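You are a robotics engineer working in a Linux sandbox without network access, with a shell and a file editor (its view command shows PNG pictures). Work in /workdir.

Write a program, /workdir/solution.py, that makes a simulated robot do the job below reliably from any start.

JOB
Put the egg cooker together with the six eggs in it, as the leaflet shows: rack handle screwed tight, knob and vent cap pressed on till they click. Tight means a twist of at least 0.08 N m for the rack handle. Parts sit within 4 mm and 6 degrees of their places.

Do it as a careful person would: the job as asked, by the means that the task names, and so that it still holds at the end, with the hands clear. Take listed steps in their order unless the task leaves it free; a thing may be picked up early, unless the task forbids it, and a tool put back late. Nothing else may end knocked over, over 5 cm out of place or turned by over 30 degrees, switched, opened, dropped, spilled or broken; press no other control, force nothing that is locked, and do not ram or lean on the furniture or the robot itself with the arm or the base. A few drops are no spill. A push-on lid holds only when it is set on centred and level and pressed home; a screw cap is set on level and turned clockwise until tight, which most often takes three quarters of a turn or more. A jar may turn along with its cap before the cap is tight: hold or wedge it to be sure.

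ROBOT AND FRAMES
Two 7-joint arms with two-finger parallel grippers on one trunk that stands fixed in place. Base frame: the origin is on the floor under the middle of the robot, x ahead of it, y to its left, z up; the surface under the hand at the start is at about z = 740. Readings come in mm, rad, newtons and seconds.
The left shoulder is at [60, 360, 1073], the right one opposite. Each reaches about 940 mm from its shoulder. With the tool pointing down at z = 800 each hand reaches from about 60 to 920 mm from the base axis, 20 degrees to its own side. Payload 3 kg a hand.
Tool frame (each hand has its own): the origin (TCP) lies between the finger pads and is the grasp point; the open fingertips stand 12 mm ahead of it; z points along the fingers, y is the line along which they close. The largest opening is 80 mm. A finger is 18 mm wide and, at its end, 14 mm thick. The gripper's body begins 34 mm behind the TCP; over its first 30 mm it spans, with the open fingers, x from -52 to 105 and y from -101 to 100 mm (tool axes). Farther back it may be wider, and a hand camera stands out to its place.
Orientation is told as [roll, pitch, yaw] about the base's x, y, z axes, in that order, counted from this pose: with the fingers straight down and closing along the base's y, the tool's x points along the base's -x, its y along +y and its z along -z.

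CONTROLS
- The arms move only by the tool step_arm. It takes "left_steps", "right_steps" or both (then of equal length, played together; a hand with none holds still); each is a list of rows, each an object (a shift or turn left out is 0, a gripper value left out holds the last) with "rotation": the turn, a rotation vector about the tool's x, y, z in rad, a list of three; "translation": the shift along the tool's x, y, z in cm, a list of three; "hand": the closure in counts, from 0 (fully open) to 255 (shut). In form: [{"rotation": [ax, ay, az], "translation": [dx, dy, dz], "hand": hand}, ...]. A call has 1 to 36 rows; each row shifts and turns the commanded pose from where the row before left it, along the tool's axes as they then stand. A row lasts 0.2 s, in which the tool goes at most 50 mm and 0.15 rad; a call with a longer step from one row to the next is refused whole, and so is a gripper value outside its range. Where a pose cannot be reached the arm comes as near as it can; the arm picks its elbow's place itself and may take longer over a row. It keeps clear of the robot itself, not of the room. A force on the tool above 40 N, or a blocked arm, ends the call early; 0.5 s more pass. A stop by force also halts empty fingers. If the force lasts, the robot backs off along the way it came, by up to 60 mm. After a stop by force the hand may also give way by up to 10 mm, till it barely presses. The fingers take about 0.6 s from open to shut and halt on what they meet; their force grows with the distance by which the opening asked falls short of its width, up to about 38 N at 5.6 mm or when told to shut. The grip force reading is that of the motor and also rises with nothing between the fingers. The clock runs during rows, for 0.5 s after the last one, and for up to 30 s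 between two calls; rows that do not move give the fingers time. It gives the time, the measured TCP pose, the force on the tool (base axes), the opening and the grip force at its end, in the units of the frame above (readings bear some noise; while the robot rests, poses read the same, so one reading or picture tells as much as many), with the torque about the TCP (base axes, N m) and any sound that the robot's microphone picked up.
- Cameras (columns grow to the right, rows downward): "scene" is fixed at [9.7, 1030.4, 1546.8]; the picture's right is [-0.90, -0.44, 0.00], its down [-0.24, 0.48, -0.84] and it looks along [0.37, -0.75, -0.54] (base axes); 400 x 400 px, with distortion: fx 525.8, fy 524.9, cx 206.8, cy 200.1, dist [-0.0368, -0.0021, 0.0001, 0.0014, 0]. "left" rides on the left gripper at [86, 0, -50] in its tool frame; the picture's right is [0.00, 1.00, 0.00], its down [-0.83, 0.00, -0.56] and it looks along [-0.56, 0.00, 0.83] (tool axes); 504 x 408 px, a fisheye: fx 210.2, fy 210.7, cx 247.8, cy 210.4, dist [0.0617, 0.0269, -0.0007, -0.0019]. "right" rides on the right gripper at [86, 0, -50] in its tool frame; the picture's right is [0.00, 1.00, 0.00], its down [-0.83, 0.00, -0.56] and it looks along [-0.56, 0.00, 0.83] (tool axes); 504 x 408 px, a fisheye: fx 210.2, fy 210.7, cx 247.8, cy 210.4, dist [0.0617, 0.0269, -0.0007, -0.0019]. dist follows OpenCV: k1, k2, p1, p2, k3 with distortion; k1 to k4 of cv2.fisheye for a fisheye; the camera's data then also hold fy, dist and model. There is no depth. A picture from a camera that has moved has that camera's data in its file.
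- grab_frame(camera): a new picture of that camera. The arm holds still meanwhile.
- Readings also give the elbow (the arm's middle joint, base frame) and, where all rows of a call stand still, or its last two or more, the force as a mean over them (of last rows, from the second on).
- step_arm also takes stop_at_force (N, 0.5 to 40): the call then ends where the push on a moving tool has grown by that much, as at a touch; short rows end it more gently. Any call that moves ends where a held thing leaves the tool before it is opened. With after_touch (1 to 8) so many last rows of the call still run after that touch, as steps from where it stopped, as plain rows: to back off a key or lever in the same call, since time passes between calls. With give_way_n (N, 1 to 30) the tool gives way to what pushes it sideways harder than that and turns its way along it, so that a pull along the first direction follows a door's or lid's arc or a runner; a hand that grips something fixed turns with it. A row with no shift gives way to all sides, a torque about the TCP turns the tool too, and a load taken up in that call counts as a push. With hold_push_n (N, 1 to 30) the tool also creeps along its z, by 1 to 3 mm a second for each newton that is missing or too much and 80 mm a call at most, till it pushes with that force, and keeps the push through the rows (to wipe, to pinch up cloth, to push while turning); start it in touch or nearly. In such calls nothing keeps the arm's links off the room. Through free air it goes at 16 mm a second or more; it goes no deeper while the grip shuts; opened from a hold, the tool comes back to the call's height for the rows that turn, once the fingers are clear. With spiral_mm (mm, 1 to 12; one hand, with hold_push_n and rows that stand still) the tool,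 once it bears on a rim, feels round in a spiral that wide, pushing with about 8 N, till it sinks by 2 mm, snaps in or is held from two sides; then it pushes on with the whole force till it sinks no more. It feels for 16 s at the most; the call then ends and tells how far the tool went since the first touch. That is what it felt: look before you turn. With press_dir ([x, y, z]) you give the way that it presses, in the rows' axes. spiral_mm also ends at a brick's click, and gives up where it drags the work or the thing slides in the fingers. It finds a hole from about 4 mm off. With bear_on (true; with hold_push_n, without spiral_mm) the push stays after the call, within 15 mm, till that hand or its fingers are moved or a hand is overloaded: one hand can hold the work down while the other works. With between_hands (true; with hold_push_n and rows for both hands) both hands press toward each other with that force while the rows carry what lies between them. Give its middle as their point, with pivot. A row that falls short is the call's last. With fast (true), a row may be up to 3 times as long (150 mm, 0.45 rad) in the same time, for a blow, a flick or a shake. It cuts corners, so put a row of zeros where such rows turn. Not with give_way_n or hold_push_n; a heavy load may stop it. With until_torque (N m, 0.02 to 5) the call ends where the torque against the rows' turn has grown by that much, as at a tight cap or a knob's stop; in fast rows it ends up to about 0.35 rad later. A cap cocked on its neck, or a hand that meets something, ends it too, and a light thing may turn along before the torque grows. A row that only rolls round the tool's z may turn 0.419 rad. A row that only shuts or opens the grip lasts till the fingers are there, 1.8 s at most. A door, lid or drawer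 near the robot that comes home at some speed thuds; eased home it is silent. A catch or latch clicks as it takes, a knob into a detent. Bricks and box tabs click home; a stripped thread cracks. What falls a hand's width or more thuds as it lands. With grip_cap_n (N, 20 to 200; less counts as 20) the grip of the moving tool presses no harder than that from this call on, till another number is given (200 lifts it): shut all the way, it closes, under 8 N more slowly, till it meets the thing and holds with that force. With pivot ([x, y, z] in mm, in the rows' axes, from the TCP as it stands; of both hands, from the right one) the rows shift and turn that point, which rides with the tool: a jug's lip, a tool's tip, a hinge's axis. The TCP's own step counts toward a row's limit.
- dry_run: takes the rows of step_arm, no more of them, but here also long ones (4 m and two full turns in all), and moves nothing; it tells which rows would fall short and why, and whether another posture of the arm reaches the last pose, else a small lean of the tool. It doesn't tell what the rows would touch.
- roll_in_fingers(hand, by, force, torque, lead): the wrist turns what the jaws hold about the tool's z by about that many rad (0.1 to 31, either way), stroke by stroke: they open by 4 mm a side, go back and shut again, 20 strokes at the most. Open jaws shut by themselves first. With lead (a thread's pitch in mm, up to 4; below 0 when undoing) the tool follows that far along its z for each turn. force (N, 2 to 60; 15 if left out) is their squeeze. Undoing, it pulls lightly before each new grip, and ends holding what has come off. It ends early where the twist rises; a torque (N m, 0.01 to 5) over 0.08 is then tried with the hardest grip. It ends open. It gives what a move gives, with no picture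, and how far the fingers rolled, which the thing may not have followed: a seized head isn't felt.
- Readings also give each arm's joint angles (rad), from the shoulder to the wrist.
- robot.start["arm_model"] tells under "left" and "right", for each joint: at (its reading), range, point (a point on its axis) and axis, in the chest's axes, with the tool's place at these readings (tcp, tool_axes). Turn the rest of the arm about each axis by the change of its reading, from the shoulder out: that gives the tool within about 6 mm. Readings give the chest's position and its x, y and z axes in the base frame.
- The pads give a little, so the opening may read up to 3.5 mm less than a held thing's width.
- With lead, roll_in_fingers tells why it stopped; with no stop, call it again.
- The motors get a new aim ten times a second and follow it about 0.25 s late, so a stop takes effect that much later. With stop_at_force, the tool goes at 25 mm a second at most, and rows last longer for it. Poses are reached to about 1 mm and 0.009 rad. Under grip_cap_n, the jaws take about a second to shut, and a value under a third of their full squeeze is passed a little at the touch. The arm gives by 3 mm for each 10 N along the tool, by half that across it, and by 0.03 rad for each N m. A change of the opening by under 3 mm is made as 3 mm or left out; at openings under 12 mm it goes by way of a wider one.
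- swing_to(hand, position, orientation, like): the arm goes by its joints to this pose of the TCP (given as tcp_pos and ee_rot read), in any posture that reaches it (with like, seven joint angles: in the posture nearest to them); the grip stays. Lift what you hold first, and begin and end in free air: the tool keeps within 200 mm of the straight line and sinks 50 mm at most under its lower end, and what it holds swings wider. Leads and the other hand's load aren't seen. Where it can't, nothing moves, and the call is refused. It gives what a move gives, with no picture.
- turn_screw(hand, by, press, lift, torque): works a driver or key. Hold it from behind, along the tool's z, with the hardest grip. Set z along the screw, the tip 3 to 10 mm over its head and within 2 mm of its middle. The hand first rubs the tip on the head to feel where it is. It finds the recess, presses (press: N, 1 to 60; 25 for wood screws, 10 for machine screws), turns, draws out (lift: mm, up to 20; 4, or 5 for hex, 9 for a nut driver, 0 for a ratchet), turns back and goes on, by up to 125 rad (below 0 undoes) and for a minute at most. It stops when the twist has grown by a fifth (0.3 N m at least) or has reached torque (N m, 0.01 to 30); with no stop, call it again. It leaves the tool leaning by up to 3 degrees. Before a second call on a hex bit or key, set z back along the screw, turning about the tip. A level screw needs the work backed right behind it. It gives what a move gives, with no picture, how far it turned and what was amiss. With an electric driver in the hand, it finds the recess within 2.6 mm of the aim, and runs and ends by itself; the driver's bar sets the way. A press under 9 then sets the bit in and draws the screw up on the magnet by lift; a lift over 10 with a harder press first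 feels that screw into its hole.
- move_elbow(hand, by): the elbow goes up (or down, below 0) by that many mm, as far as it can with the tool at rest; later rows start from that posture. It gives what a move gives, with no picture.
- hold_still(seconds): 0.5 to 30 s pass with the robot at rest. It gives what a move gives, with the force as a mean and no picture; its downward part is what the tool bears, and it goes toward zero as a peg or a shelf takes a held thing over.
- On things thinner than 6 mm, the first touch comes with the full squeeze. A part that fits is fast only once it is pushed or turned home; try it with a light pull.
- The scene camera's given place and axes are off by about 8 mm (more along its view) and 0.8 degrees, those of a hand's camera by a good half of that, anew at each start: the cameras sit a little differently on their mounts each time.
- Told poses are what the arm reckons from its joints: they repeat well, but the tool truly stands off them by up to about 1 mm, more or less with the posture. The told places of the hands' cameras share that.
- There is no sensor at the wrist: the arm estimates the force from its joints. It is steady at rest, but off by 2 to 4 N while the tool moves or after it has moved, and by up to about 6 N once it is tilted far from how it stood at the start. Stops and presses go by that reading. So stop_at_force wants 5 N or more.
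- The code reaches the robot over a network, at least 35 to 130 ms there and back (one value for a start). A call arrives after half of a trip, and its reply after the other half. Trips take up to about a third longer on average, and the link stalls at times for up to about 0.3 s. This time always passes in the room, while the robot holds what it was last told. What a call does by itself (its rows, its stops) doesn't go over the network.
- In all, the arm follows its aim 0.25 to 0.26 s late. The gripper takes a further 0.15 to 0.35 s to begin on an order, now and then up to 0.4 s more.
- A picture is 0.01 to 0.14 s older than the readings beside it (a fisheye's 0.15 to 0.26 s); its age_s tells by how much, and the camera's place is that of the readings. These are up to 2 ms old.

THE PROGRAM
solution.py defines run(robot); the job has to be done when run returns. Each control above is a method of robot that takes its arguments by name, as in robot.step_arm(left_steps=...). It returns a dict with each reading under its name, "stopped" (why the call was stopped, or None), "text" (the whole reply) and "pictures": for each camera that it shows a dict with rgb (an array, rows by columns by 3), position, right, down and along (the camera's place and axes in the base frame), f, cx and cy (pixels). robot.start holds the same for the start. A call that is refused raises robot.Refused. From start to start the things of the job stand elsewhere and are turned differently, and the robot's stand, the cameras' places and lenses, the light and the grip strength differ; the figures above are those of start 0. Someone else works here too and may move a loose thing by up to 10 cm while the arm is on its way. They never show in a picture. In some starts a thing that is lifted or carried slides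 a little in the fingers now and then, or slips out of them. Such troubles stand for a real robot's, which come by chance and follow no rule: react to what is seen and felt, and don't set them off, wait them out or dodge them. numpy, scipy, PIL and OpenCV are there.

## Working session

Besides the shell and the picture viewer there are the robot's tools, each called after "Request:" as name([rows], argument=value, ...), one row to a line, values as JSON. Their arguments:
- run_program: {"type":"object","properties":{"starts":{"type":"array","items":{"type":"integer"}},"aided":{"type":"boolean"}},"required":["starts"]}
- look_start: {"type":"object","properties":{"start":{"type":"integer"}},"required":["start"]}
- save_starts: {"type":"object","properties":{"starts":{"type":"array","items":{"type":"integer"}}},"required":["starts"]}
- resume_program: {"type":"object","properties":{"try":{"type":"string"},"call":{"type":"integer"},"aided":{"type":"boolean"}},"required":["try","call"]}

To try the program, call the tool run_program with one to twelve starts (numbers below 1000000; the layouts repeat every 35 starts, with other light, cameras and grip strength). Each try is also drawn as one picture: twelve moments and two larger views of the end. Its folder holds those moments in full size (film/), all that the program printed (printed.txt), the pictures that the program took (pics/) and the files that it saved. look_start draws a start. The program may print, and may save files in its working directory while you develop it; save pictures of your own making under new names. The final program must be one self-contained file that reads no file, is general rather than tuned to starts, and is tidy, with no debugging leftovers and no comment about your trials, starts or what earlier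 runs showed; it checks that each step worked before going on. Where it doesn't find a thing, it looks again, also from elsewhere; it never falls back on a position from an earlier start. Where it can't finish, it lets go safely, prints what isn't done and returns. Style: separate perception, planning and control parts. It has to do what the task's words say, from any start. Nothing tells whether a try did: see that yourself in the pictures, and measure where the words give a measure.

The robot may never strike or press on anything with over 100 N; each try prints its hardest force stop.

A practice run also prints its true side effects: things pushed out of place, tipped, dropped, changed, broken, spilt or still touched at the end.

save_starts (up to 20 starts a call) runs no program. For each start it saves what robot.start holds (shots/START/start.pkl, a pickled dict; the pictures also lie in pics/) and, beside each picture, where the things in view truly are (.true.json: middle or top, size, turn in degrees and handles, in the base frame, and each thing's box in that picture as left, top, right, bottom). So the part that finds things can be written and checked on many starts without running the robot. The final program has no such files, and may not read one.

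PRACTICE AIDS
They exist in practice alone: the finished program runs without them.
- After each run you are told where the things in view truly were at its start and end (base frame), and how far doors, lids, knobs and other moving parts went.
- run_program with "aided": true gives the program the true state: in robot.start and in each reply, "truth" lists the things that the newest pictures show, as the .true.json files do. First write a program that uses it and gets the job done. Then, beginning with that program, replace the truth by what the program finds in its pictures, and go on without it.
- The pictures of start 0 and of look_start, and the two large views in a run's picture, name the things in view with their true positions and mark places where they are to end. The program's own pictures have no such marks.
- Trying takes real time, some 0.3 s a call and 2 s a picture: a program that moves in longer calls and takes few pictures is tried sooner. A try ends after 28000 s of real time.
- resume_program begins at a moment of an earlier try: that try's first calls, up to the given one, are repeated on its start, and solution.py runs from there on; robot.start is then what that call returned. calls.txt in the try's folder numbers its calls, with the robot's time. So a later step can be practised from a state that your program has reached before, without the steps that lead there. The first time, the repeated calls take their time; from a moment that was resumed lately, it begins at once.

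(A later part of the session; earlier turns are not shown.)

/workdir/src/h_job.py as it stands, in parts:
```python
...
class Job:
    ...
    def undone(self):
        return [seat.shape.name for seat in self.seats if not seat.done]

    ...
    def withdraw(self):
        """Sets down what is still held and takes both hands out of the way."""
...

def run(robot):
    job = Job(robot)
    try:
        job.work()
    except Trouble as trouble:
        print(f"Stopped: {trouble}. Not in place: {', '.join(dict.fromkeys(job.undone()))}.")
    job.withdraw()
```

```bash
cd /workdir && sed -n 1290,1700p /tmp/clean.py
```

```text
        cells = np.zeros(cls.SIZE, bool)
        cells.ravel()[cls.cell_of(points[points[:, 2] < TABLE + cls.CLUTTER_HEIGHT + 3])] = True
        return ndimage.binary_dilation(cells, iterations=3)

    def clearance(self, points):
        """For each set of points, the widest margin that it keeps from everything; -1 if it touches."""
        cells, result = self.cell_of(points), np.full(len(points), -1.0)
        left = np.arange(len(points))
        for margin, heights in self.grown.items():
            left = left[(points[left, :, 2] >= heights[cells[left]]).all(1)]
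            result[left] = margin
        return result

    def lack(self, points, margin=18):
        """By how much the points have to be raised to keep the margin."""
        return (self.grown[margin][self.cell_of(points)] - points[..., 2]).max()


BODY_SKIN = np.concatenate([solid.surface(8.0) for solid in HAND_BODY])
WRIST_SKIN = Lathe([(150, -270), (150, -200), (60, -160), (60, -106)]).surface(25.0)
BALL_SKIN = unit(Lathe([(4, -9), (8, -6), (10, 0)]).surface(2.5) - 0.5 * UP)


def hand_skin(opening):
    return np.concatenate([BODY_SKIN, *(solid.surface(4.0) for solid in finger_solids(opening))])


class Grip:
    """How a shape is taken: at one of the heights on its axis, with the fingers closing across that or aslant."""

    def __init__(self, heights, depths, width, force=200, slants=(0,)):
        self.heights, self.width, self.force = heights, width, force
        self.depths = depths  # how far ahead of the tool's centre the pads may meet it
        self.slants = slants  # in degrees; at 90 it is taken by its two ends
        self.wide = width + 11  # the opening for taking it
        self.loose = self.wide if slants[0] else width + 6  # and for letting it go

    def families(self, shape):
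        """Poses of the hand in the part's frame, with their firmness, in groups that are alike for the part."""
        slants = sorted({side * slant for side in (-1, 1) for slant in self.slants})
        leans = (0,) if self.slants is BY_ENDS else range(-20, 21, 10) if shape.symmetry else range(-150, 151, 10)
        yaws = np.radians(np.arange(0, 360, 10))
        for slant, lean, height, depth in itertools.product(slants, leans, self.heights, self.depths):
            R = Rotation.from_euler("yx", (lean, slant), degrees=True).as_matrix() @ FINGERS_DOWN
            firmness = -0.15 * (depth + abs(height - self.heights[0])) - 4 * (slant != 0)
            for family in yaws[::3, None] if shape.symmetry else [yaws]:
                yield firmness, [Pose(UP * height, about_z(yaw) @ R) @ Pose(-UP * depth) for yaw in family]


GRIPS = {
    KNOB: Grip((9, 12, 6), (3, 6, 8), 29),
    BEAKER: Grip((56, 60), (0, 5), 34, force=20),
    RACK: Grip((31,), (3, 6), 15.6),
    HANDLE: Grip((37,), (0, 3, 6, 8), 27.4),
    EGG: Grip((27,), (0, 3, 6), 42.6, force=20),
    TIER: Grip((106,), (0, 4), 15.6),
    CUP: Grip((25, 28, 19), (4, 7, 9), 56, force=20),
    LID: Grip((61,), (2, 5), 23.6),
    CAP: Grip((7, 9.5, 12, 4), (5, 8), 23.4),
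}
# Grips that only serve to fetch a part out of an awkward place.
BY_ENDS = (80, 85, 90, 95, 100)
SPARE_GRIPS = {
    KNOB: [Grip((9,), (3, 6), 18, slants=BY_ENDS)],
    BEAKER: [Grip((33,), (6, 10), 66, 20, BY_ENDS)],
    HANDLE: [Grip((22,), (3, 6), 44.5, slants=BY_ENDS), Grip((12,), (0, 4), 15)],
    EGG: [Grip((28,), (0, 4), 56, 20, BY_ENDS), Grip((28,), (3,), 53, 20, (60,)), Grip((28,), (3,), 46.5, 20, (30,))],
    CUP: [Grip((16,), (17, 21), 32, 20, BY_ENDS)],
    CAP: [Grip((7.3,), (3, 6), 14.7, slants=BY_ENDS)],
}


class Stop:
    """A pose of the hand at a part, and what speaks for it."""

    def __init__(self, hand, part_pose, grip, clearance, bonus=0):
        self.hand, self.part_pose, self.clearance = hand, part_pose, clearance
        self.grip = grip  # none where the fingertips only bear on the part
        lean = math.acos(np.clip(-hand.axis[2], -1, 1))
        self.merit = 10 * (1 - math.exp(-clearance / 4)) - 3 * lean - 6 * abs(hand.R[2, 1]) + bonus

    @property
    def grasp(self):
        """The hand's pose in the part's frame."""
        return self.part_pose.inverse() @ self.hand


class Move:
    """A plan for taking a part and setting it down."""

    def __init__(self, part, arm, pick, place, merit):
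        self.part, self.arm, self.pick, self.place, self.merit = part, arm, pick, place, merit
        self.clearance = min(pick.clearance, place.clearance)
        self.seat = None  # none where the part is only moved on the table


class Planner:
    """Chooses the arm and the hand's poses for taking a part and for setting it down.

    Where a method takes arms, they come as a map from each arm to a bonus for using it.
    """

    def __init__(self, part, others, clutter):
        self.part = part
        self.terrain = Terrain(others, clutter)
        self._own, self._picks = {}, {}

    def stops(self, grasps, poses, grip, taking, firmness=0):
        """Those of the grasps, each of the part at the pose beside it, in which the hand touches nothing."""
        opening, most_lean = (grip.wide, math.radians(55)) if taking else (grip.loose, math.radians(95))
        hands = ((pose @ grasp, pose) for grasp, pose in zip(grasps, poses))
        usable = [(hand, pose) for hand, pose in hands
                  if -hand.axis[2] > math.cos(most_lean) and abs(hand.R[2, 1]) < 0.45]
        if not usable:
            return []
        skin = hand_skin(opening)
        points = np.array([hand.to_world(skin) for hand, _ in usable], np.float32)
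        return [Stop(hand, pose, grip, clearance, firmness + 4 * self._in_sight(hand, pose))
                for (hand, pose), clearance, cloud in zip(usable, self.terrain.clearance(points), points)
                if clearance > 0 and self._passes_part(cloud, pose, 1.5 if taking else 0)]

    def _in_sight(self, hand, pose):
        """Whether the camera of the hand, a little over its stop, has a free view of the part at the pose."""
        middle = pose.to_world(self.part.shape.middle)
        ray = unit(hand.raised(35).to_world(CAMERA) - middle)
        line = middle + (self.part.shape.radius + np.arange(0, 60, 6))[:, None] * ray
        return ray[2] > 0.2 and self.terrain.lack(line, 0) < -5

    def _passes_part(self, points, pose, margin):
        """Whether the points can come straight down to where they are, past the part at the pose."""
        heading = pose.yaw if self.part.shape.symmetry else math.atan2(pose.axis[1], pose.axis[0])
        centred = Pose([600, 0, TABLE + 100]) @ Pose.flat(*pose.p, heading).inverse()
        key = tuple(np.round(centred.R @ pose.axis * 40))
        if key not in self._own:
            self._own[key] = Terrain([Part(self.part.shape, centred @ pose)], widest=1.5)
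        return self._own[key].lack(centred.to_world(points), margin) <= 0

    def best(self, kinematics, stops, near=None):
        """The best of the stops that the arm reaches without touching anything, and its merit."""
        def merit(stop):
            yaw = kinematics.split(stop.hand)[1]
            usual = kinematics.bearing(stop.hand.p) if near is None else kinematics.split(near)[1]
            reach = np.linalg.norm((stop.hand.p - kinematics.shoulder)[:2])
            return stop.merit - 0.4 * abs(yaw - usual) - (max(0, abs(reach - 530) - 100) / 120) ** 2

        def touches(joints, swing):
            centres, radii = kinematics.balls(joints, swing)
            return self.terrain.lack(centres[:, None] + radii[:, None, None] * BALL_SKIN, 6) > 0

        best = -math.inf, None
        for value, stop in sorted(((merit(stop), stop) for stop in stops), key=lambda pair: -pair[0]):
            if value <= best[0]:
                break
            joints = kinematics.reach(stop.hand)
            if joints is None or kinematics.solve(stop.hand.raised(70), joints) is None or touches(joints, 0):
                continue
            # The arm picks its elbow's place itself, and the wrist swings with that.
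            value -= 8 * (touches(joints, -0.6) or touches(joints, 0.6))
            if value > best[0]:
                best = value, stop
        return best

    def picks(self, spare):
        """Stops that take the part, in groups that hold it alike; by its usual grip, or also by the spare ones."""
        shape = self.part.shape
        for grip in [GRIPS[shape], *(SPARE_GRIPS.get(shape, ()) if spare else ())]:
            if grip not in self._picks:
                self._picks[grip] = [self.stops(grasps, itertools.repeat(self.part.pose), grip, True, firmness)
                                     for firmness, grasps in grip.families(shape)]
            yield from filter(None, self._picks[grip])

    def places(self, grasp, grip, goal):
        """Stops that set the part down at the goal, turned in any way that leaves it looking the same."""
        turns = np.arange(0, 2 * math.pi - 1e-6, self.part.shape.symmetry or math.pi / 18)
        return self.stops(itertools.repeat(grasp), [goal @ Pose(R=about_z(a)) for a in turns], grip, taking=False)

    def transfer(self, arms, goal, spare=False):
        """The best move that takes the part to the goal, or None."""
        options = []
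        for picks in self.picks(spare):
            places = self.places(picks[0].grasp, picks[0].grip, goal)
            if places:
                options.append((max(s.merit for s in picks) + max(s.merit for s in places), picks, places))
        best = None
        for bound, picks, places in sorted(options, key=lambda option: -option[0]):
            for arm, bonus in arms.items():
                if best is None or bound + bonus > best.merit:
                    first, pick = self.best(arm.kinematics, picks)
                    second, place = self.best(arm.kinematics, places, pick.hand) if pick else (first, None)
                    if place and (best is None or bonus + first + second > best.merit):
                        best = Move(self.part, arm, pick, place, bonus + first + second)
        return best

    def any_picks(self, arms):
        """For each arm that can take the part in some way, the merit of its best way, the arm and the stop."""
        picks = [stop for group in self.picks(spare=True) for stop in group]
        bests = [(*self.best(arm.kinematics, picks), arm) for arm in arms]
        return sorted(((value + arms[arm], arm, stop) for value, stop, arm in bests if stop), key=lambda b: -b[0])

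    def open_spots(self, pose, table, away_from=None, count=6):
        """Open places of the table for the part at a pose on it, the best first: for each, its poses there."""
        part = Part(self.part.shape, pose)
        footprint = part.skin[::1 + len(part.shape.skin) // 500] - part.middle
        inland, bare, low = (Terrain.distances(free) for free in
                             (table, self.terrain.heights < TABLE, self.terrain.heights < TABLE + 25))
        spots = np.mgrid[280:780:15, -450:451:15, 0:1].reshape(3, -1).T
        effort = (np.linalg.norm((spots - part.middle)[:, :2], axis=1) / (4 if part.shape is EGG else 25)
                  + np.maximum(np.linalg.norm(np.abs(spots) - (0, 200, 0), axis=1) - 620, 0) / 2)
        turns = [about_z(yaw) for yaw in np.radians(range(0, 360, 30))]
        merits = []
        for R in turns:
            points = spots[:, None] + footprint @ R.T
            cells = Terrain.cell_of(points)
            merit = np.minimum(low[cells].min(1), 100) - effort
            if away_from is not None:
                merit += 2 * np.minimum(np.linalg.norm((points - away_from.middle)[..., :2], axis=2).min(1), 130)
            merits.append(np.where((inland[cells].min(1) > 15) & (bare[cells].min(1) > 12), merit, -np.inf))
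        merits, best = np.array(merits), np.max(merits, 0)
        for _ in range(count):
            index = np.argmax(best)
            if best[index] > -np.inf:
                yield [part.pose.turned(R, part.middle).shifted((spots[index] - part.middle) * (1, 1, 0))
                       for R, merit in zip(turns, merits[:, index]) if merit > best[index] - 15]
            best[np.linalg.norm(spots - spots[index], axis=1) < 70] = -np.inf

    def shifts(self, arms, table, away_from=None):
        """Moves that take the part to open places of the table, the best first.

        It is set down as it will rest there or, if the hand can't do that, as it lies now.  For one that lies on
        its side there is a move for each of several headings.
        """
        part, picks, found = self.part, self.any_picks(arms), False
        for pose in (part.shape.settled(part.pose), part.pose.raised(TABLE + 3 - part.floor)):
            for poses in self.open_spots(pose, table, away_from) if picks and not found else ():
                for group in np.array_split(poses, 4 if math.sin(pose.tilt) > 0.5 else 1):
                    for first, arm, pick in picks:
                        places = self.stops(itertools.repeat(pick.grasp), group, pick.grip, taking=False)
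                        second, place = self.best(arm.kinematics, places, pick.hand)
                        if place and place.clearance >= 4.5:
                            found = True
                            yield Move(part, arm, pick, place, first + second)
                            break

    def turn_overs(self, arms, table):
        """Moves that stand a lying part up on the table, or lay one that is upside down on its side.

        Unless a tall part is to stand, it may be let go a little short of that and tips the rest of the way.
        """
        shape = self.part.shape
        tilt = 0 if self.part.pose.tilt < 2.4 else min(shape.all_tilts, key=lambda tilt: abs(tilt - math.pi / 2))
        tips = tilt > 0 or shape.height < 2 * shape.radius
        for drop, short in itertools.product((0, 8, 18), (0, 0.2, 0.35)) if tips else ((0, 0), (8, 0)):
            pose = Pose.flat(*self.part.middle[:2], TABLE + drop) @ shape.resting(tilt + short)
            for poses in self.open_spots(pose, table, count=2):
                moves = (self.transfer(arms, pose, spare=True) for pose in poses[::3 if tilt + short else 12])
                yield from filter(None, moves)

    def drags(self, arms, table):
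        """Moves that draw the part toward the open under the tips of the shut fingers, the best first."""
        part, free = self.part, table & (self.terrain.heights < TABLE)
        room, skin, points = Terrain.distances(free) - Terrain.distances(~free), hand_skin(0), part.skin
        top = points[points[:, 2] > points[:, 2].max() - 0.5].mean(0)

        def openness(way):
            return sum(np.percentile(room[Terrain.cell_of(points + share * way)], 5) for share in (0.25, 0.5, 1))

        ways = sorted((40 * about_z(yaw)[:, 0] for yaw in np.radians(range(0, 360, 20))), key=openness, reverse=True)
        for way in (way for way in ways if openness(way) > openness(0 * way) + 10):
            hands = [Pose(top + 12 * UP, hand_turn(yaw)) for yaw in np.radians(range(0, 360, 10))]
            swept = np.array([np.concatenate([hand.to_world(skin) + share * way for share in (0, 0.5, 1)])
                              for hand in hands])
            stops = [Stop(hand, part.pose, None, clearance, 3 * abs(hand.R[:, 1] @ unit(way)))
                     for hand, clearance in zip(hands, self.terrain.clearance(swept)) if clearance > 0]
            for arm in sorted(arms, key=lambda arm: np.linalg.norm(top - arm.kinematics.shoulder)):
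                merit, start = self.best(arm.kinematics, stops)
                if start:
                    end = Stop(start.hand.shifted(way), part.pose.shifted(way), None, start.clearance)
                    yield Move(part, arm, start, end, merit)


def camera_at(place, yaw, pitch):
    """The hand's pose that puts its camera at the place."""
    R = hand_turn(yaw, pitch)
    return Pose(np.asarray(place, float) - R @ CAMERA, R)


def lookouts(kinematics, terrain, place, height):
    """Poses of the hand for two pictures of a place, from different sides and that high over the table."""
    poses = []
    for side in (-0.8, 0.8):
        yaw = kinematics.bearing(place) + side
        for back, pitch in [(back, 0.1) for back in range(80, 320, 30)] + [(30, 0.5), (-30, 0.7)]:
            pose = camera_at(place * (1, 1, 0) + UP * (TABLE + height) - about_z(yaw)[:, 0] * back, yaw, pitch)
            pose = pose.raised(max(0, 25 + terrain.lack(pose.to_world(hand_skin(80)))))
            if kinematics.reach(pose) is not None:
                poses.append(pose)
                break
    return poses


def close_ups(kinematics, terrain, part, lowest):
    """Poses of the hand for four close pictures of a part: from above, and from sides as far apart as may be."""
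    middle, reach = part.middle, part.shape.reach
    skin, options = np.concatenate([hand_skin(80), WRIST_SKIN]), []
    stances = [(0.1, 0), (0.5, 0), (0.9, 0), (0.1, 0.5), (-0.5, 0.7), (0.9, -0.3)]
    for side, (back, pitch) in itertools.product((-2, -1, 0, 1, 2), stances):
        yaw = kinematics.middle_yaw(middle) + side
        pose = camera_at(middle + (85 + reach) * (UP - back * about_z(yaw)[:, 0]), yaw, pitch)
        points = pose.to_world(skin)
        pose = pose.raised(max(0, terrain.lack(points), lowest - points[:, 2].min()))
        if kinematics.reach(pose) is not None:
            eye = pose.to_world(CAMERA)
            hidden = terrain.lack(np.linspace(middle + reach * unit(eye - middle), eye, 20), 0) > 0
            cost = hidden + np.linalg.norm(eye - middle) / 500 + abs(side) / 50 + abs(pitch) / 2
            options.append((pose, unit(eye - middle), cost))
    chosen = []
    while options and len(chosen) < 4:
        gains = [min((np.linalg.norm(ray - other) for _, other, _ in chosen), default=ray[2]) - cost
                 for _, ray, cost in options]
        chosen.append(options.pop(np.argmax(gains)))
    return sorted((pose for pose, _, _ in chosen), key=lambda pose: kinematics.split(pose)[1])


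def high_route(kinematics, start, end, skin, terrain):
    """Poses above start and above end, between which the hand's skin passes over everything in an arc."""
    shares = np.linspace(0, 1, 2 * kinematics.steps_between(start, end, 30, arc=True) + 1)
    clouds = [pose.to_world(skin) - UP * pose.p[2] for pose in kinematics.between(start, end, shares, arc=True)]
    level = 12 + max(max(terrain.lack(cloud), TABLE + Terrain.CLUTTER_HEIGHT - cloud[:, 2].min()) for cloud in clouds)
    return [pose.raised(max(0, level - pose.p[2])) for pose in (start, end)]


class LowRoute:
    """A way for a hand with a load that leads round things rather than over them, and rises only where it has to,
    so that a part that slips doesn't fall far.  The skins of hand and load are given in the tool's axes."""

    FLOOR = TABLE + Terrain.CLUTTER_HEIGHT + 10
    CELL = 10.0

    def __init__(self, kinematics, start, end, hand, load, terrain, table):
        self.kinematics, self.start, self.end, self.terrain, self.table = kinematics, start, end, terrain, table
        self.load, self.skin = load, np.concatenate([hand, load])

    def _poses(self, shares):
        return self.kinematics.between(self.start, self.end, shares)

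    def _shares(self, places):
        """How much of its turn the hand has made at each place; it turns least near the ends."""
        behind, ahead = (np.sum((places - pose.p[:2]) ** 2, -1) + 1e-6 for pose in (self.start, self.end))
        return behind / (behind + ahead)

    def _levels(self, places, R, skin, margin):
        """How high the tool has to be over each place to keep the margin."""
        points = skin @ R.T
        heights = self.terrain.grown[margin][Terrain.cell_of(places[:, None] + points[:, :2])]
        return np.maximum((heights + 3 - points[:, 2]).max(1), self.FLOOR - points[:, 2].min())

    def _risks(self, places):
        """For each place, the tool's level and what a millimetre of the way costs there."""
        levels, risks, reaches = np.zeros((3, len(places)))
        stages = np.round(self._shares(places) * 24)
        ground = cv2.erode(self.terrain.heights, np.ones((25, 25))).ravel()[Terrain.cell_of(places)].clip(TABLE)
        for stage, pose in enumerate(self._poses(np.linspace(0, 1, 25))):
            here = stages == stage
            for margin in (18, 9):
                levels[here] = self._levels(places[here], pose.R, self.skin[::7], margin)
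                excess = levels[here] + (self.load @ pose.R[2]).min() - self.FLOOR
                harm = np.tanh(excess.clip(0) / 20) + 2 * np.tanh((excess + TABLE - ground[here]).clip(0) / 20)
                risks[here] += 0.5 + (2 if margin == 9 else 0.5) * harm
            wrists = np.column_stack([places[here], levels[here]]) - WRIST * pose.axis
            reaches[here] = np.linalg.norm((wrists - self.kinematics.shoulder)[:, :2], axis=1)
        beyond = (reaches > max(720, *reaches[:2])) | (reaches < min(330, *reaches[:2]))
        near_edge = np.clip(1 - Terrain.distances(self.table)[Terrain.cell_of(places)] / 70, 0, 1)
        return levels, risks + 12 * near_edge + 100 * beyond

    def _track(self):
        """Places on the table along the cheapest way, smoothed."""
        ends = np.array([self.start.p[:2], self.end.p[:2]])
        low, high = ends.min(0) - 140, ends.max(0) + 140
        places = np.vstack([ends, np.mgrid[low[0]:high[0]:self.CELL, low[1]:high[1]:self.CELL].reshape(2, -1).T])
        levels, risks = self._risks(places)
        links = cKDTree(places).query_pairs(1.5 * self.CELL, output_type="ndarray")
        lengths = np.linalg.norm(np.diff(np.column_stack([places, levels])[links], axis=1)[:, 0], axis=1)
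        graph = csr_matrix(((lengths + 0.01) * risks[links].mean(1), links.T), shape=(len(places),) * 2)
        following, chain = csgraph.dijkstra(graph, False, 1, return_predecessors=True)[1], [0]
        while chain[-1] != 1:
            chain.append(following[chain[-1]])
        track = places[chain]
        track[1:-1] = ndimage.uniform_filter1d(track, 3, axis=0)[1:-1]
        return track

    def poses(self):
        """Poses along the way, at most 20 mm apart across the table; the first and last are over start and end."""
        track = self._track()
        shares = np.maximum.accumulate([0, *self._shares(track[1:-1]), 1])
        turning = np.diff(shares) * self.kinematics.steps_between(self.start, self.end, math.inf)
        gone = np.cumsum([0, *np.maximum(np.linalg.norm(np.diff(track, axis=0), axis=1) / 20, turning)])
        marks = np.linspace(0, gone[-1], 3 * math.ceil(gone[-1]) + 1)
        stations = np.column_stack([np.interp(marks, gone, values) for values in (*track.T, shares)])
        turns = [pose.R for pose in self._poses(stations[:, 2])]
        levels = np.concatenate([self._levels(s[None, :2], R, self.skin, 9) for s, R in zip(stations, turns)])
        levels = ndimage.maximum_filter1d(levels, 5, mode="nearest")
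        way = [Pose([*station[:2], level], R) for station, level, R in zip(stations, levels, turns)][::3]
        way[-1] = max(way[-1], self.end, key=lambda pose: pose.p[2])
        return way


class Seat:
    """Where a part belongs: on the part of which other seat, and at which point of it."""

    def __init__(self, shape, on=None, point=(0, 0, 0), entry=0, press=0):
        self.shape, self.on, self.local = shape, on, Pose(point)
```

```bash
cd /workdir && sed -n 1700,2035p /tmp/clean.py
```

```text
        self.shape, self.on, self.local = shape, on, Pose(point)
        self.level = on.level + point[2] if on else TABLE
        self.entry = entry  # height over the seat at which the part meets the rim or the pin
        self.press = press  # force that makes it click home
        self.part = None
        self.done = False  # the part is in it, and fast if it has to be

    @property
    def goal(self):
        return (self.on.part.pose if self.on.part else self.on.goal) @ self.local

    @property
    def target(self):
        """The goal, drawn a little against the tier's play in the base, so that the two plays don't add up."""
        play = self.on.goal.p - self.on.part.pose.p if self.on.shape is TIER else np.zeros(3)
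        return self.goal.shifted(np.clip(play / 2, -1, 1) * (1, 1, 0))

    @property
    def fastens(self):
        return self.press > 0 or self.shape is HANDLE

    def holds(self, part):
        """Whether the part, as it was measured, sits right; one that is still to be made fast stands higher."""
        right = Part(self.shape, self.shape.alike_near(self.goal, part.pose))
        tolerance = 4 + self.fastens * self.entry / 2
        return np.linalg.norm(part.middle - right.middle) < tolerance and part.pose.angle_to(right.pose) < 0.11


def leaflet_steps():
    """The seats in the leaflet's order."""
    base = Seat(BASE)
    rack, tier = Seat(RACK, base, (0, 0, 40), 16), Seat(TIER, base, (0, 0, 47.8), 9)
    lid = Seat(LID, tier, (0, 0, 87.7), 8)
    return [base, Seat(KNOB, base, (*SHAFT, 29.5), 10, press=24), Seat(BEAKER, base, (*WELL, 14), 14),
            rack, Seat(HANDLE, rack, (0, 0, 41), 11), *(Seat(EGG, rack, (*hole, 5), 6) for hole in EGG_HOLES),
            tier, *(Seat(CUP, tier, (*hole, 74), 13) for hole in CUP_HOLES),
            lid, Seat(CAP, lid, (0, 0, 70.5), 7, press=24)]


class Strategy:
    """Chooses what to move next: the part whose turn it is, or first one that has to make room."""

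    ROOMY, CRAMPED = 3.0, 1.5  # clearances of the hand that are wanted, and that will do

    def __init__(self, scene, seats):
        self.scene, self.seats = scene, seats
        self.within_reach = []  # loose parts that the growing cooker won't wall in
        self.shifted = []

    def next_move(self, arms):
        """The next move, or None if there is no way."""
        due = []
        for shape in dict.fromkeys(seat.shape for seat in self.seats if not seat.part):
            due.append(shape)
            # Nothing is built on the knob or the beaker: one that can't be got at yet may wait.
            if shape not in (KNOB, BEAKER) or shape in self.scene.missing():
                break
        moves = (self._rescue(arms, shape) or self._toward(arms, shape) for shape in due)
        move = self._take_down(arms, due) or next(filter(None, moves), None)
        if move and not move.seat:
            self.shifted.append(move.part)
        return move

    def _open_seats(self, shape):
        return [seat for seat in self.seats if seat.shape is shape and not seat.part]

    def _toward(self, arms, shape):
        """A move that brings a part of the shape into its seat, or nearer to that."""
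        seats, parts = self._open_seats(shape), [part for part in self.scene.loose() if part.shape is shape]
        move = self._direct(arms, parts, seats, self.scene.clutter)
        if move is None or move.clearance < self.ROOMY:
            needs = (self.ROOMY,) if move else (self.ROOMY, self.CRAMPED)
            ways = (self._make_room(arms, part, seats[0].goal, need) or self._turn_over(arms, part, need)
                    for need in needs for part in parts)
            move = next(filter(None, ways), None) or move
        into_the_open = (shift for part in parts if part.pose.tilt > 0.3 for shift in self._shifts(arms, part))
        dug_out = (shift for part in parts for shift in self._dig_out(arms, part))
        drawn_out = (drag for part in parts if part.floor < TABLE + 22
                     for drag in self._planner(part).drags(arms, self.scene.table))
        return (move or next(into_the_open, None) or self._direct(arms, parts, seats, self.scene.felt)
                or next(itertools.chain(dug_out, drawn_out), None))

    def _planner(self, part, others=None):
        return Planner(part, self.scene.others(part) if others is None else others, self.scene.clutter)

    def _direct(self, arms, parts, seats, clutter):
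        """The best move of one of the parts into one of the seats; what lies on its side goes first."""
        planners = [Planner(part, self.scene.others(part), clutter) for part in parts]
        moves = []
        for seat in seats:
            for move in filter(None, (planner.transfer(arms, seat.goal) for planner in planners)):
                move.seat = seat
                moves.append(move)
            if any(move.clearance >= self.ROOMY for move in moves):
                break
        return max(moves, default=None,
                   key=lambda move: (move.clearance >= self.ROOMY, move.part.pose.tilt > 0.5, move.merit))

    def _shifts(self, arms, part, away_from=None):
        if self.shifted.count(part) >= 2:
            return ()
        return self._planner(part).shifts(arms, self.scene.table, away_from)

    def _take_down(self, arms, due):
        """A move of a loose part that lies on another one: into a seat if its turn has come, else to the table."""
        for part in self.scene.loose():
            if part.floor > TABLE + 10:
                move = self._direct(arms, [part], self._open_seats(part.shape), None) if part.shape in due else None
                move = move or next(itertools.chain(self._shifts(arms, part), self._dig_out(arms, part)), None)
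                if move:
                    return move
        return None

    def _turn_over(self, arms, part, need):
        if part.pose.tilt < 0.5 or self.shifted.count(part) >= 3:
            return None
        moves = self._planner(part).turn_overs(arms, self.scene.table)
        return next((move for move in moves if move.clearance >= need), None)

    def _neighbours(self, part):
        """The loose parts that may be in the hand's way at a part, the nearest first."""
        def gap(other):
            return np.linalg.norm((other.skin - part.middle)[:, :2], axis=1).min()

        return sorted((other for other in self.scene.loose() if other is not part and gap(other) < 130), key=gap)

    def _dig_out(self, arms, part):
        """Shifts of the neighbours of a part that could be taken but for them."""
        neighbours = self._neighbours(part)
        if self._planner(part, self.scene.others(part, *neighbours)).any_picks(arms):
            for other in neighbours:
                yield from self._shifts(arms, other, part)

    def _make_room(self, arms, part, goal, need):
        """A shift of the part, or of a neighbour, after which it can go to the goal with the needed clearance."""
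        def clears(mover, pose):
            """Whether it can with the mover at the pose, or gone if that is None."""
            moved = [Part(mover.shape, pose)] if pose else []
            subject, extra = (moved[0], []) if mover is part else (part, moved)
            move = self._planner(subject, self.scene.others(part, mover) + extra).transfer(arms, goal)
            return move is not None and move.clearance >= need

        for mover in [part, *sorted(self._neighbours(part), key=lambda other: other.shape is EGG)]:
            if mover is part or clears(mover, None):
                for move in self._shifts(arms, mover, None if mover is part else part):
                    if move.clearance >= need and clears(mover, move.place.part_pose):
                        return move
        return None

    def _rescue(self, arms, due):
        """A shift of a part that would be walled in, or nearly so, by the time its turn comes."""
        for part in self.scene.loose():
            if part in self.within_reach or part.shape.symmetry or part.shape is due:
                continue
            last = max(i for i, seat in enumerate(self.seats) if seat.shape is part.shape)
            coming = [Part(seat.shape, seat.goal.raised(12)) for seat in self.seats[:last] if not seat.part]
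            gone = [other for other in self.scene.loose() if any(other.shape is new.shape for new in coming)]
            world = self.scene.others(part, *gone) + coming

            def room(pose):
                picks = self._planner(Part(part.shape, pose), world).any_picks(arms)
                return max((pick.clearance for _, _, pick in picks), default=0)

            left = room(part.pose)
            if left >= self.ROOMY:
                self.within_reach.append(part)
                continue
            for move in self._shifts(arms, part):
                if move.clearance > left and room(move.place.part_pose) >= self.ROOMY:
                    return move
        return None


# =============================================================================
# Control
# =============================================================================

class Trouble(Exception):
    """A step went otherwise than planned; the job looks again and tries anew."""

    def __init__(self, message, place=None):
        super().__init__(message)
        self.place = place  # where to look, if not at the hand


class Shift(Trouble):
    """A part was seen a little off its known place; it is enough to plan anew."""


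class DeadEnd(Trouble):
    """The part whose turn it is can't be found or can't be got at."""


class Arm:
    """Moves one arm and keeps its newest readings."""

    FULL_OPENING = 80.2

    def __init__(self, robot, side):
        self.robot, self.side = robot, side
        self.kinematics = Kinematics(side, robot.start)
        self.mount = Mount()
        self.reply = robot.start
        self.shortfalls = 0  # how often it has failed to get somewhere since a part was last moved
        self.rest = Pose([400, 520 * self.kinematics.sign, TABLE + 340], FINGERS_DOWN)

    def _reading(self, name):
        return self.reply[f"{self.side}_{name}"]

    @property
    def pose(self):
        return Pose(self._reading("tcp_pos"),
                    Rotation.from_euler("xyz", self._reading("ee_rot")).as_matrix() @ FINGERS_DOWN)

    @property
    def opening(self):
        return self._reading("width")

    @property
    def joints(self):
        return np.array(self._reading("joint angles"))

    def call(self, control, **arguments):
        try:
            self.reply = getattr(self.robot, control)(**arguments)
        except self.robot.Refused as refusal:
            raise Trouble(f"the {self.side} arm refused a move: {refusal}") from refusal
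        if "leant on" in self.reply["text"]:
            self.kinematics.barred.append(self.pose)
        return self.reply

    def play(self, rows, **options):
        """Runs rows of step_arm; tells why they were stopped, or None."""
        for first in range(0, len(rows), 36):
            stopped = self.call("step_arm", **{f"{self.side}_steps": rows[first:first + 36]}, **options)["stopped"]
            if stopped:
                return stopped
        return None

    def rows(self, start, end, stride, arc=False):
        """Rows that lead from one pose to another, with at most stride mm in each."""
        count = self.kinematics.steps_between(start, end, stride, arc)
        poses = [start] + self.kinematics.between(start, end, np.arange(1, count + 1) / count, arc)
        steps = [a.inverse() @ b for a, b in zip(poses, poses[1:])]
        return [{"translation": (step.p / 10).tolist(), "rotation": turn_vector(step.R).tolist()} for step in steps]

    def miss(self, pose):
        return np.linalg.norm(self.pose.p - pose.p)

    def height_over(self, pose):
        return self.pose.p[2] - pose.p[2]

    def counts(self, opening):
        return int(np.clip(round(255 * (1 - opening / self.FULL_OPENING)), 0, 255))

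    def move(self, pose, stride=20, **options):
        """Goes straight to the pose and comes to rest; tells why it was stopped, or None."""
        return self.play(self.rows(self.pose, pose, stride) + [{}], **options)

    def hop(self, way, end, stride, opening=None):
        """Goes up, along the way and down to the end; the fingers go to the opening as the way begins."""
        rise = self.rows(self.pose, way[0], 25) + [{}] if self.miss(way[0]) > 1 else []
        across = [row for leg in zip(way, way[1:]) for row in self.rows(*leg, stride, arc=True)]
        if opening is not None:
            across[0]["hand"] = self.counts(opening)
        fall = [{}] + self.rows(way[-1], end, 25) if way[-1].p[2] - end.p[2] > 1 else []
        stopped = self.play(rise + across + fall + [{}])
        if not stopped and 2 < self.miss(end) < 15:
            stopped = self.move(end)
        if stopped or self.miss(end) > 5:
            self.shortfalls += 1
            raise Trouble(stopped or f"the {self.side} arm fell short")

    def feel_to(self, pose, stride, force):
        """Goes to the pose unless something is in the way; tells whether it got there."""
        for _ in range(3):
            before = self.pose
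            if not self.move(pose, stride, stop_at_force=force):
                self.shortfalls += self.miss(pose) > 3
                return self.miss(pose) <= 3
            if self.miss(before) < 2:
                break
        return False

    def touch_down(self, pose):
        """Goes down slowly till it meets something, which it expects at the pose; tells how high over that it is."""
        for _ in range(2):
            self.move(pose.raised(-5), 1.5, stop_at_force=5)
            if self.height_over(pose) < 2:
                break
        return self.height_over(pose)

    def press(self, force, spiral=None):
        """Pushes straight down, feeling round for a hole first if a spiral is given; tells whether it clicked."""
        options = {"spiral_mm": spiral} if spiral else {}
        self.play([{}] * 6, hold_push_n=force, press_dir=(self.pose.R.T @ -UP).tolist(), **options)
        return any(sound in str(self.reply.get("heard")) for sound in ("snap", "click"))

    def roll(self, angle, torque):
        """Screws what is between the fingers; tells how far they rolled and whether the torque was reached."""
        rolled = 0
        while rolled < abs(angle) - 1:
            reply = self.call("roll_in_fingers", hand=self.side, by=math.copysign(min(abs(angle) - rolled, 30), angle),
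                              force=15, torque=torque, lead=math.copysign(1.0, angle))
            rolled += abs(reply["fingers rolled"])
            if reply["stopped"] or abs(reply["fingers rolled"]) < 1:
                break
        return rolled, "torque" in str(self.reply["stopped"])

    @property
    def twisted(self):
        """Whether the elbow has drifted far from where the planning takes it to be."""
        return abs(self.joints[2]) > 1.0

    def swing_to_rest(self):
        """Swings the arm by its joints, from free air, to its place of rest with the elbow up."""
        self.call("swing_to", hand=self.side, position=self.rest.p.tolist(), orientation=[0, 0, 0],
                  like=self.kinematics.solve(self.rest).tolist())

    def set_opening(self, opening, **options):
        self.play([{"hand": self.counts(opening)}], **options)

    def look(self):
        picture = self.robot.grab_frame(camera=self.side)["pictures"][self.side]
        return View(picture, self.pose, self.opening, self.mount)


# =============================================================================
# The job
# =============================================================================

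# Where the left hand's camera surveys the table from: x, y, height, yaw and pitch in degrees.
SURVEY = [(360, 340, 340, 0, 15), (660, 340, 385, -70, 15), (630, 120, 385, -10, 8),
          (520, 230, 385, -150, 10), (360, 70, 340, 40, 15)]
TIGHT = 0.15  # N m, for the rack handle
MOST_LEAN = math.radians(4.2)  # of an egg in its hole
```

```bash
cd /workdir && cp -r src /tmp/src_030 && python3 - <<'E'
exec(open('/workdir/dev/ed.py').read())
import re,glob
p='/workdir/src/h_job.py'
s=open(p).read()
print(s[s.index('def run(robot)'):])
for f in ('c_parts','d_see','e_kin'):
    t=open(f'/workdir/src/{f}.py').read()
    print(f, repr(t[:30]))
for f in ('b_geom','c_parts','d_see4'):
    t=open(f'/workdir/src/{f}.py').read()
    print(f, repr(t[-30:]))
E
```

```text
def run(robot):
    job = Job(robot)
    try:
        job.work()
    except Trouble as trouble:
        print(f"Stopped: {trouble}. Not in place: {', '.join(dict.fromkeys(job.undone()))}.")
    job.withdraw()

c_parts '\n# ---------------------------'
d_see '\n# ==========================='
e_kin '\n# ==========================='
b_geom 'near]))\n        return result\n'
c_parts 'alf, out, z0, z1 in sections]\n'
d_see4 'ws, top, sliding(RACK, 3), 6)\n'
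```

```bash
cd /workdir && python3 - <<'E'
for f in ('c_parts','d_see','e_kin'):
    p=f'/workdir/src/{f}.py'; t=open(p).read(); open(p,'w').write('\n'+t)
p='/workdir/src/h_job.py'
s=open(p).read()
a="""job.undone()))}.")
    job.withdraw()
"""
assert s.count(a)==1
s=s.replace(a,"""job.undone()))}.")
    finally:
        job.withdraw()
""")
open(p,'w').write(s)
E
python3 dev/final.py && grep -c DEV solution.py; grep -n -E "open\(|pickle|json|truth|import os" solution.py; tail -12 solution.py; md5sum solution.py
```

```text
unused shows_to 158 {'eye'}
once ['run']
never read set()
2552 lines 130734 bytes
0
            except Trouble as trouble:
                print(f"While withdrawing: {trouble}.")


def run(robot):
    job = Job(robot)
    try:
        job.work()
    except Trouble as trouble:
        print(f"Stopped: {trouble}. Not in place: {', '.join(dict.fromkeys(job.undone()))}.")
    finally:
        job.withdraw()
52172d4f5a224d195f6e0cf24b699d85  solution.py
```

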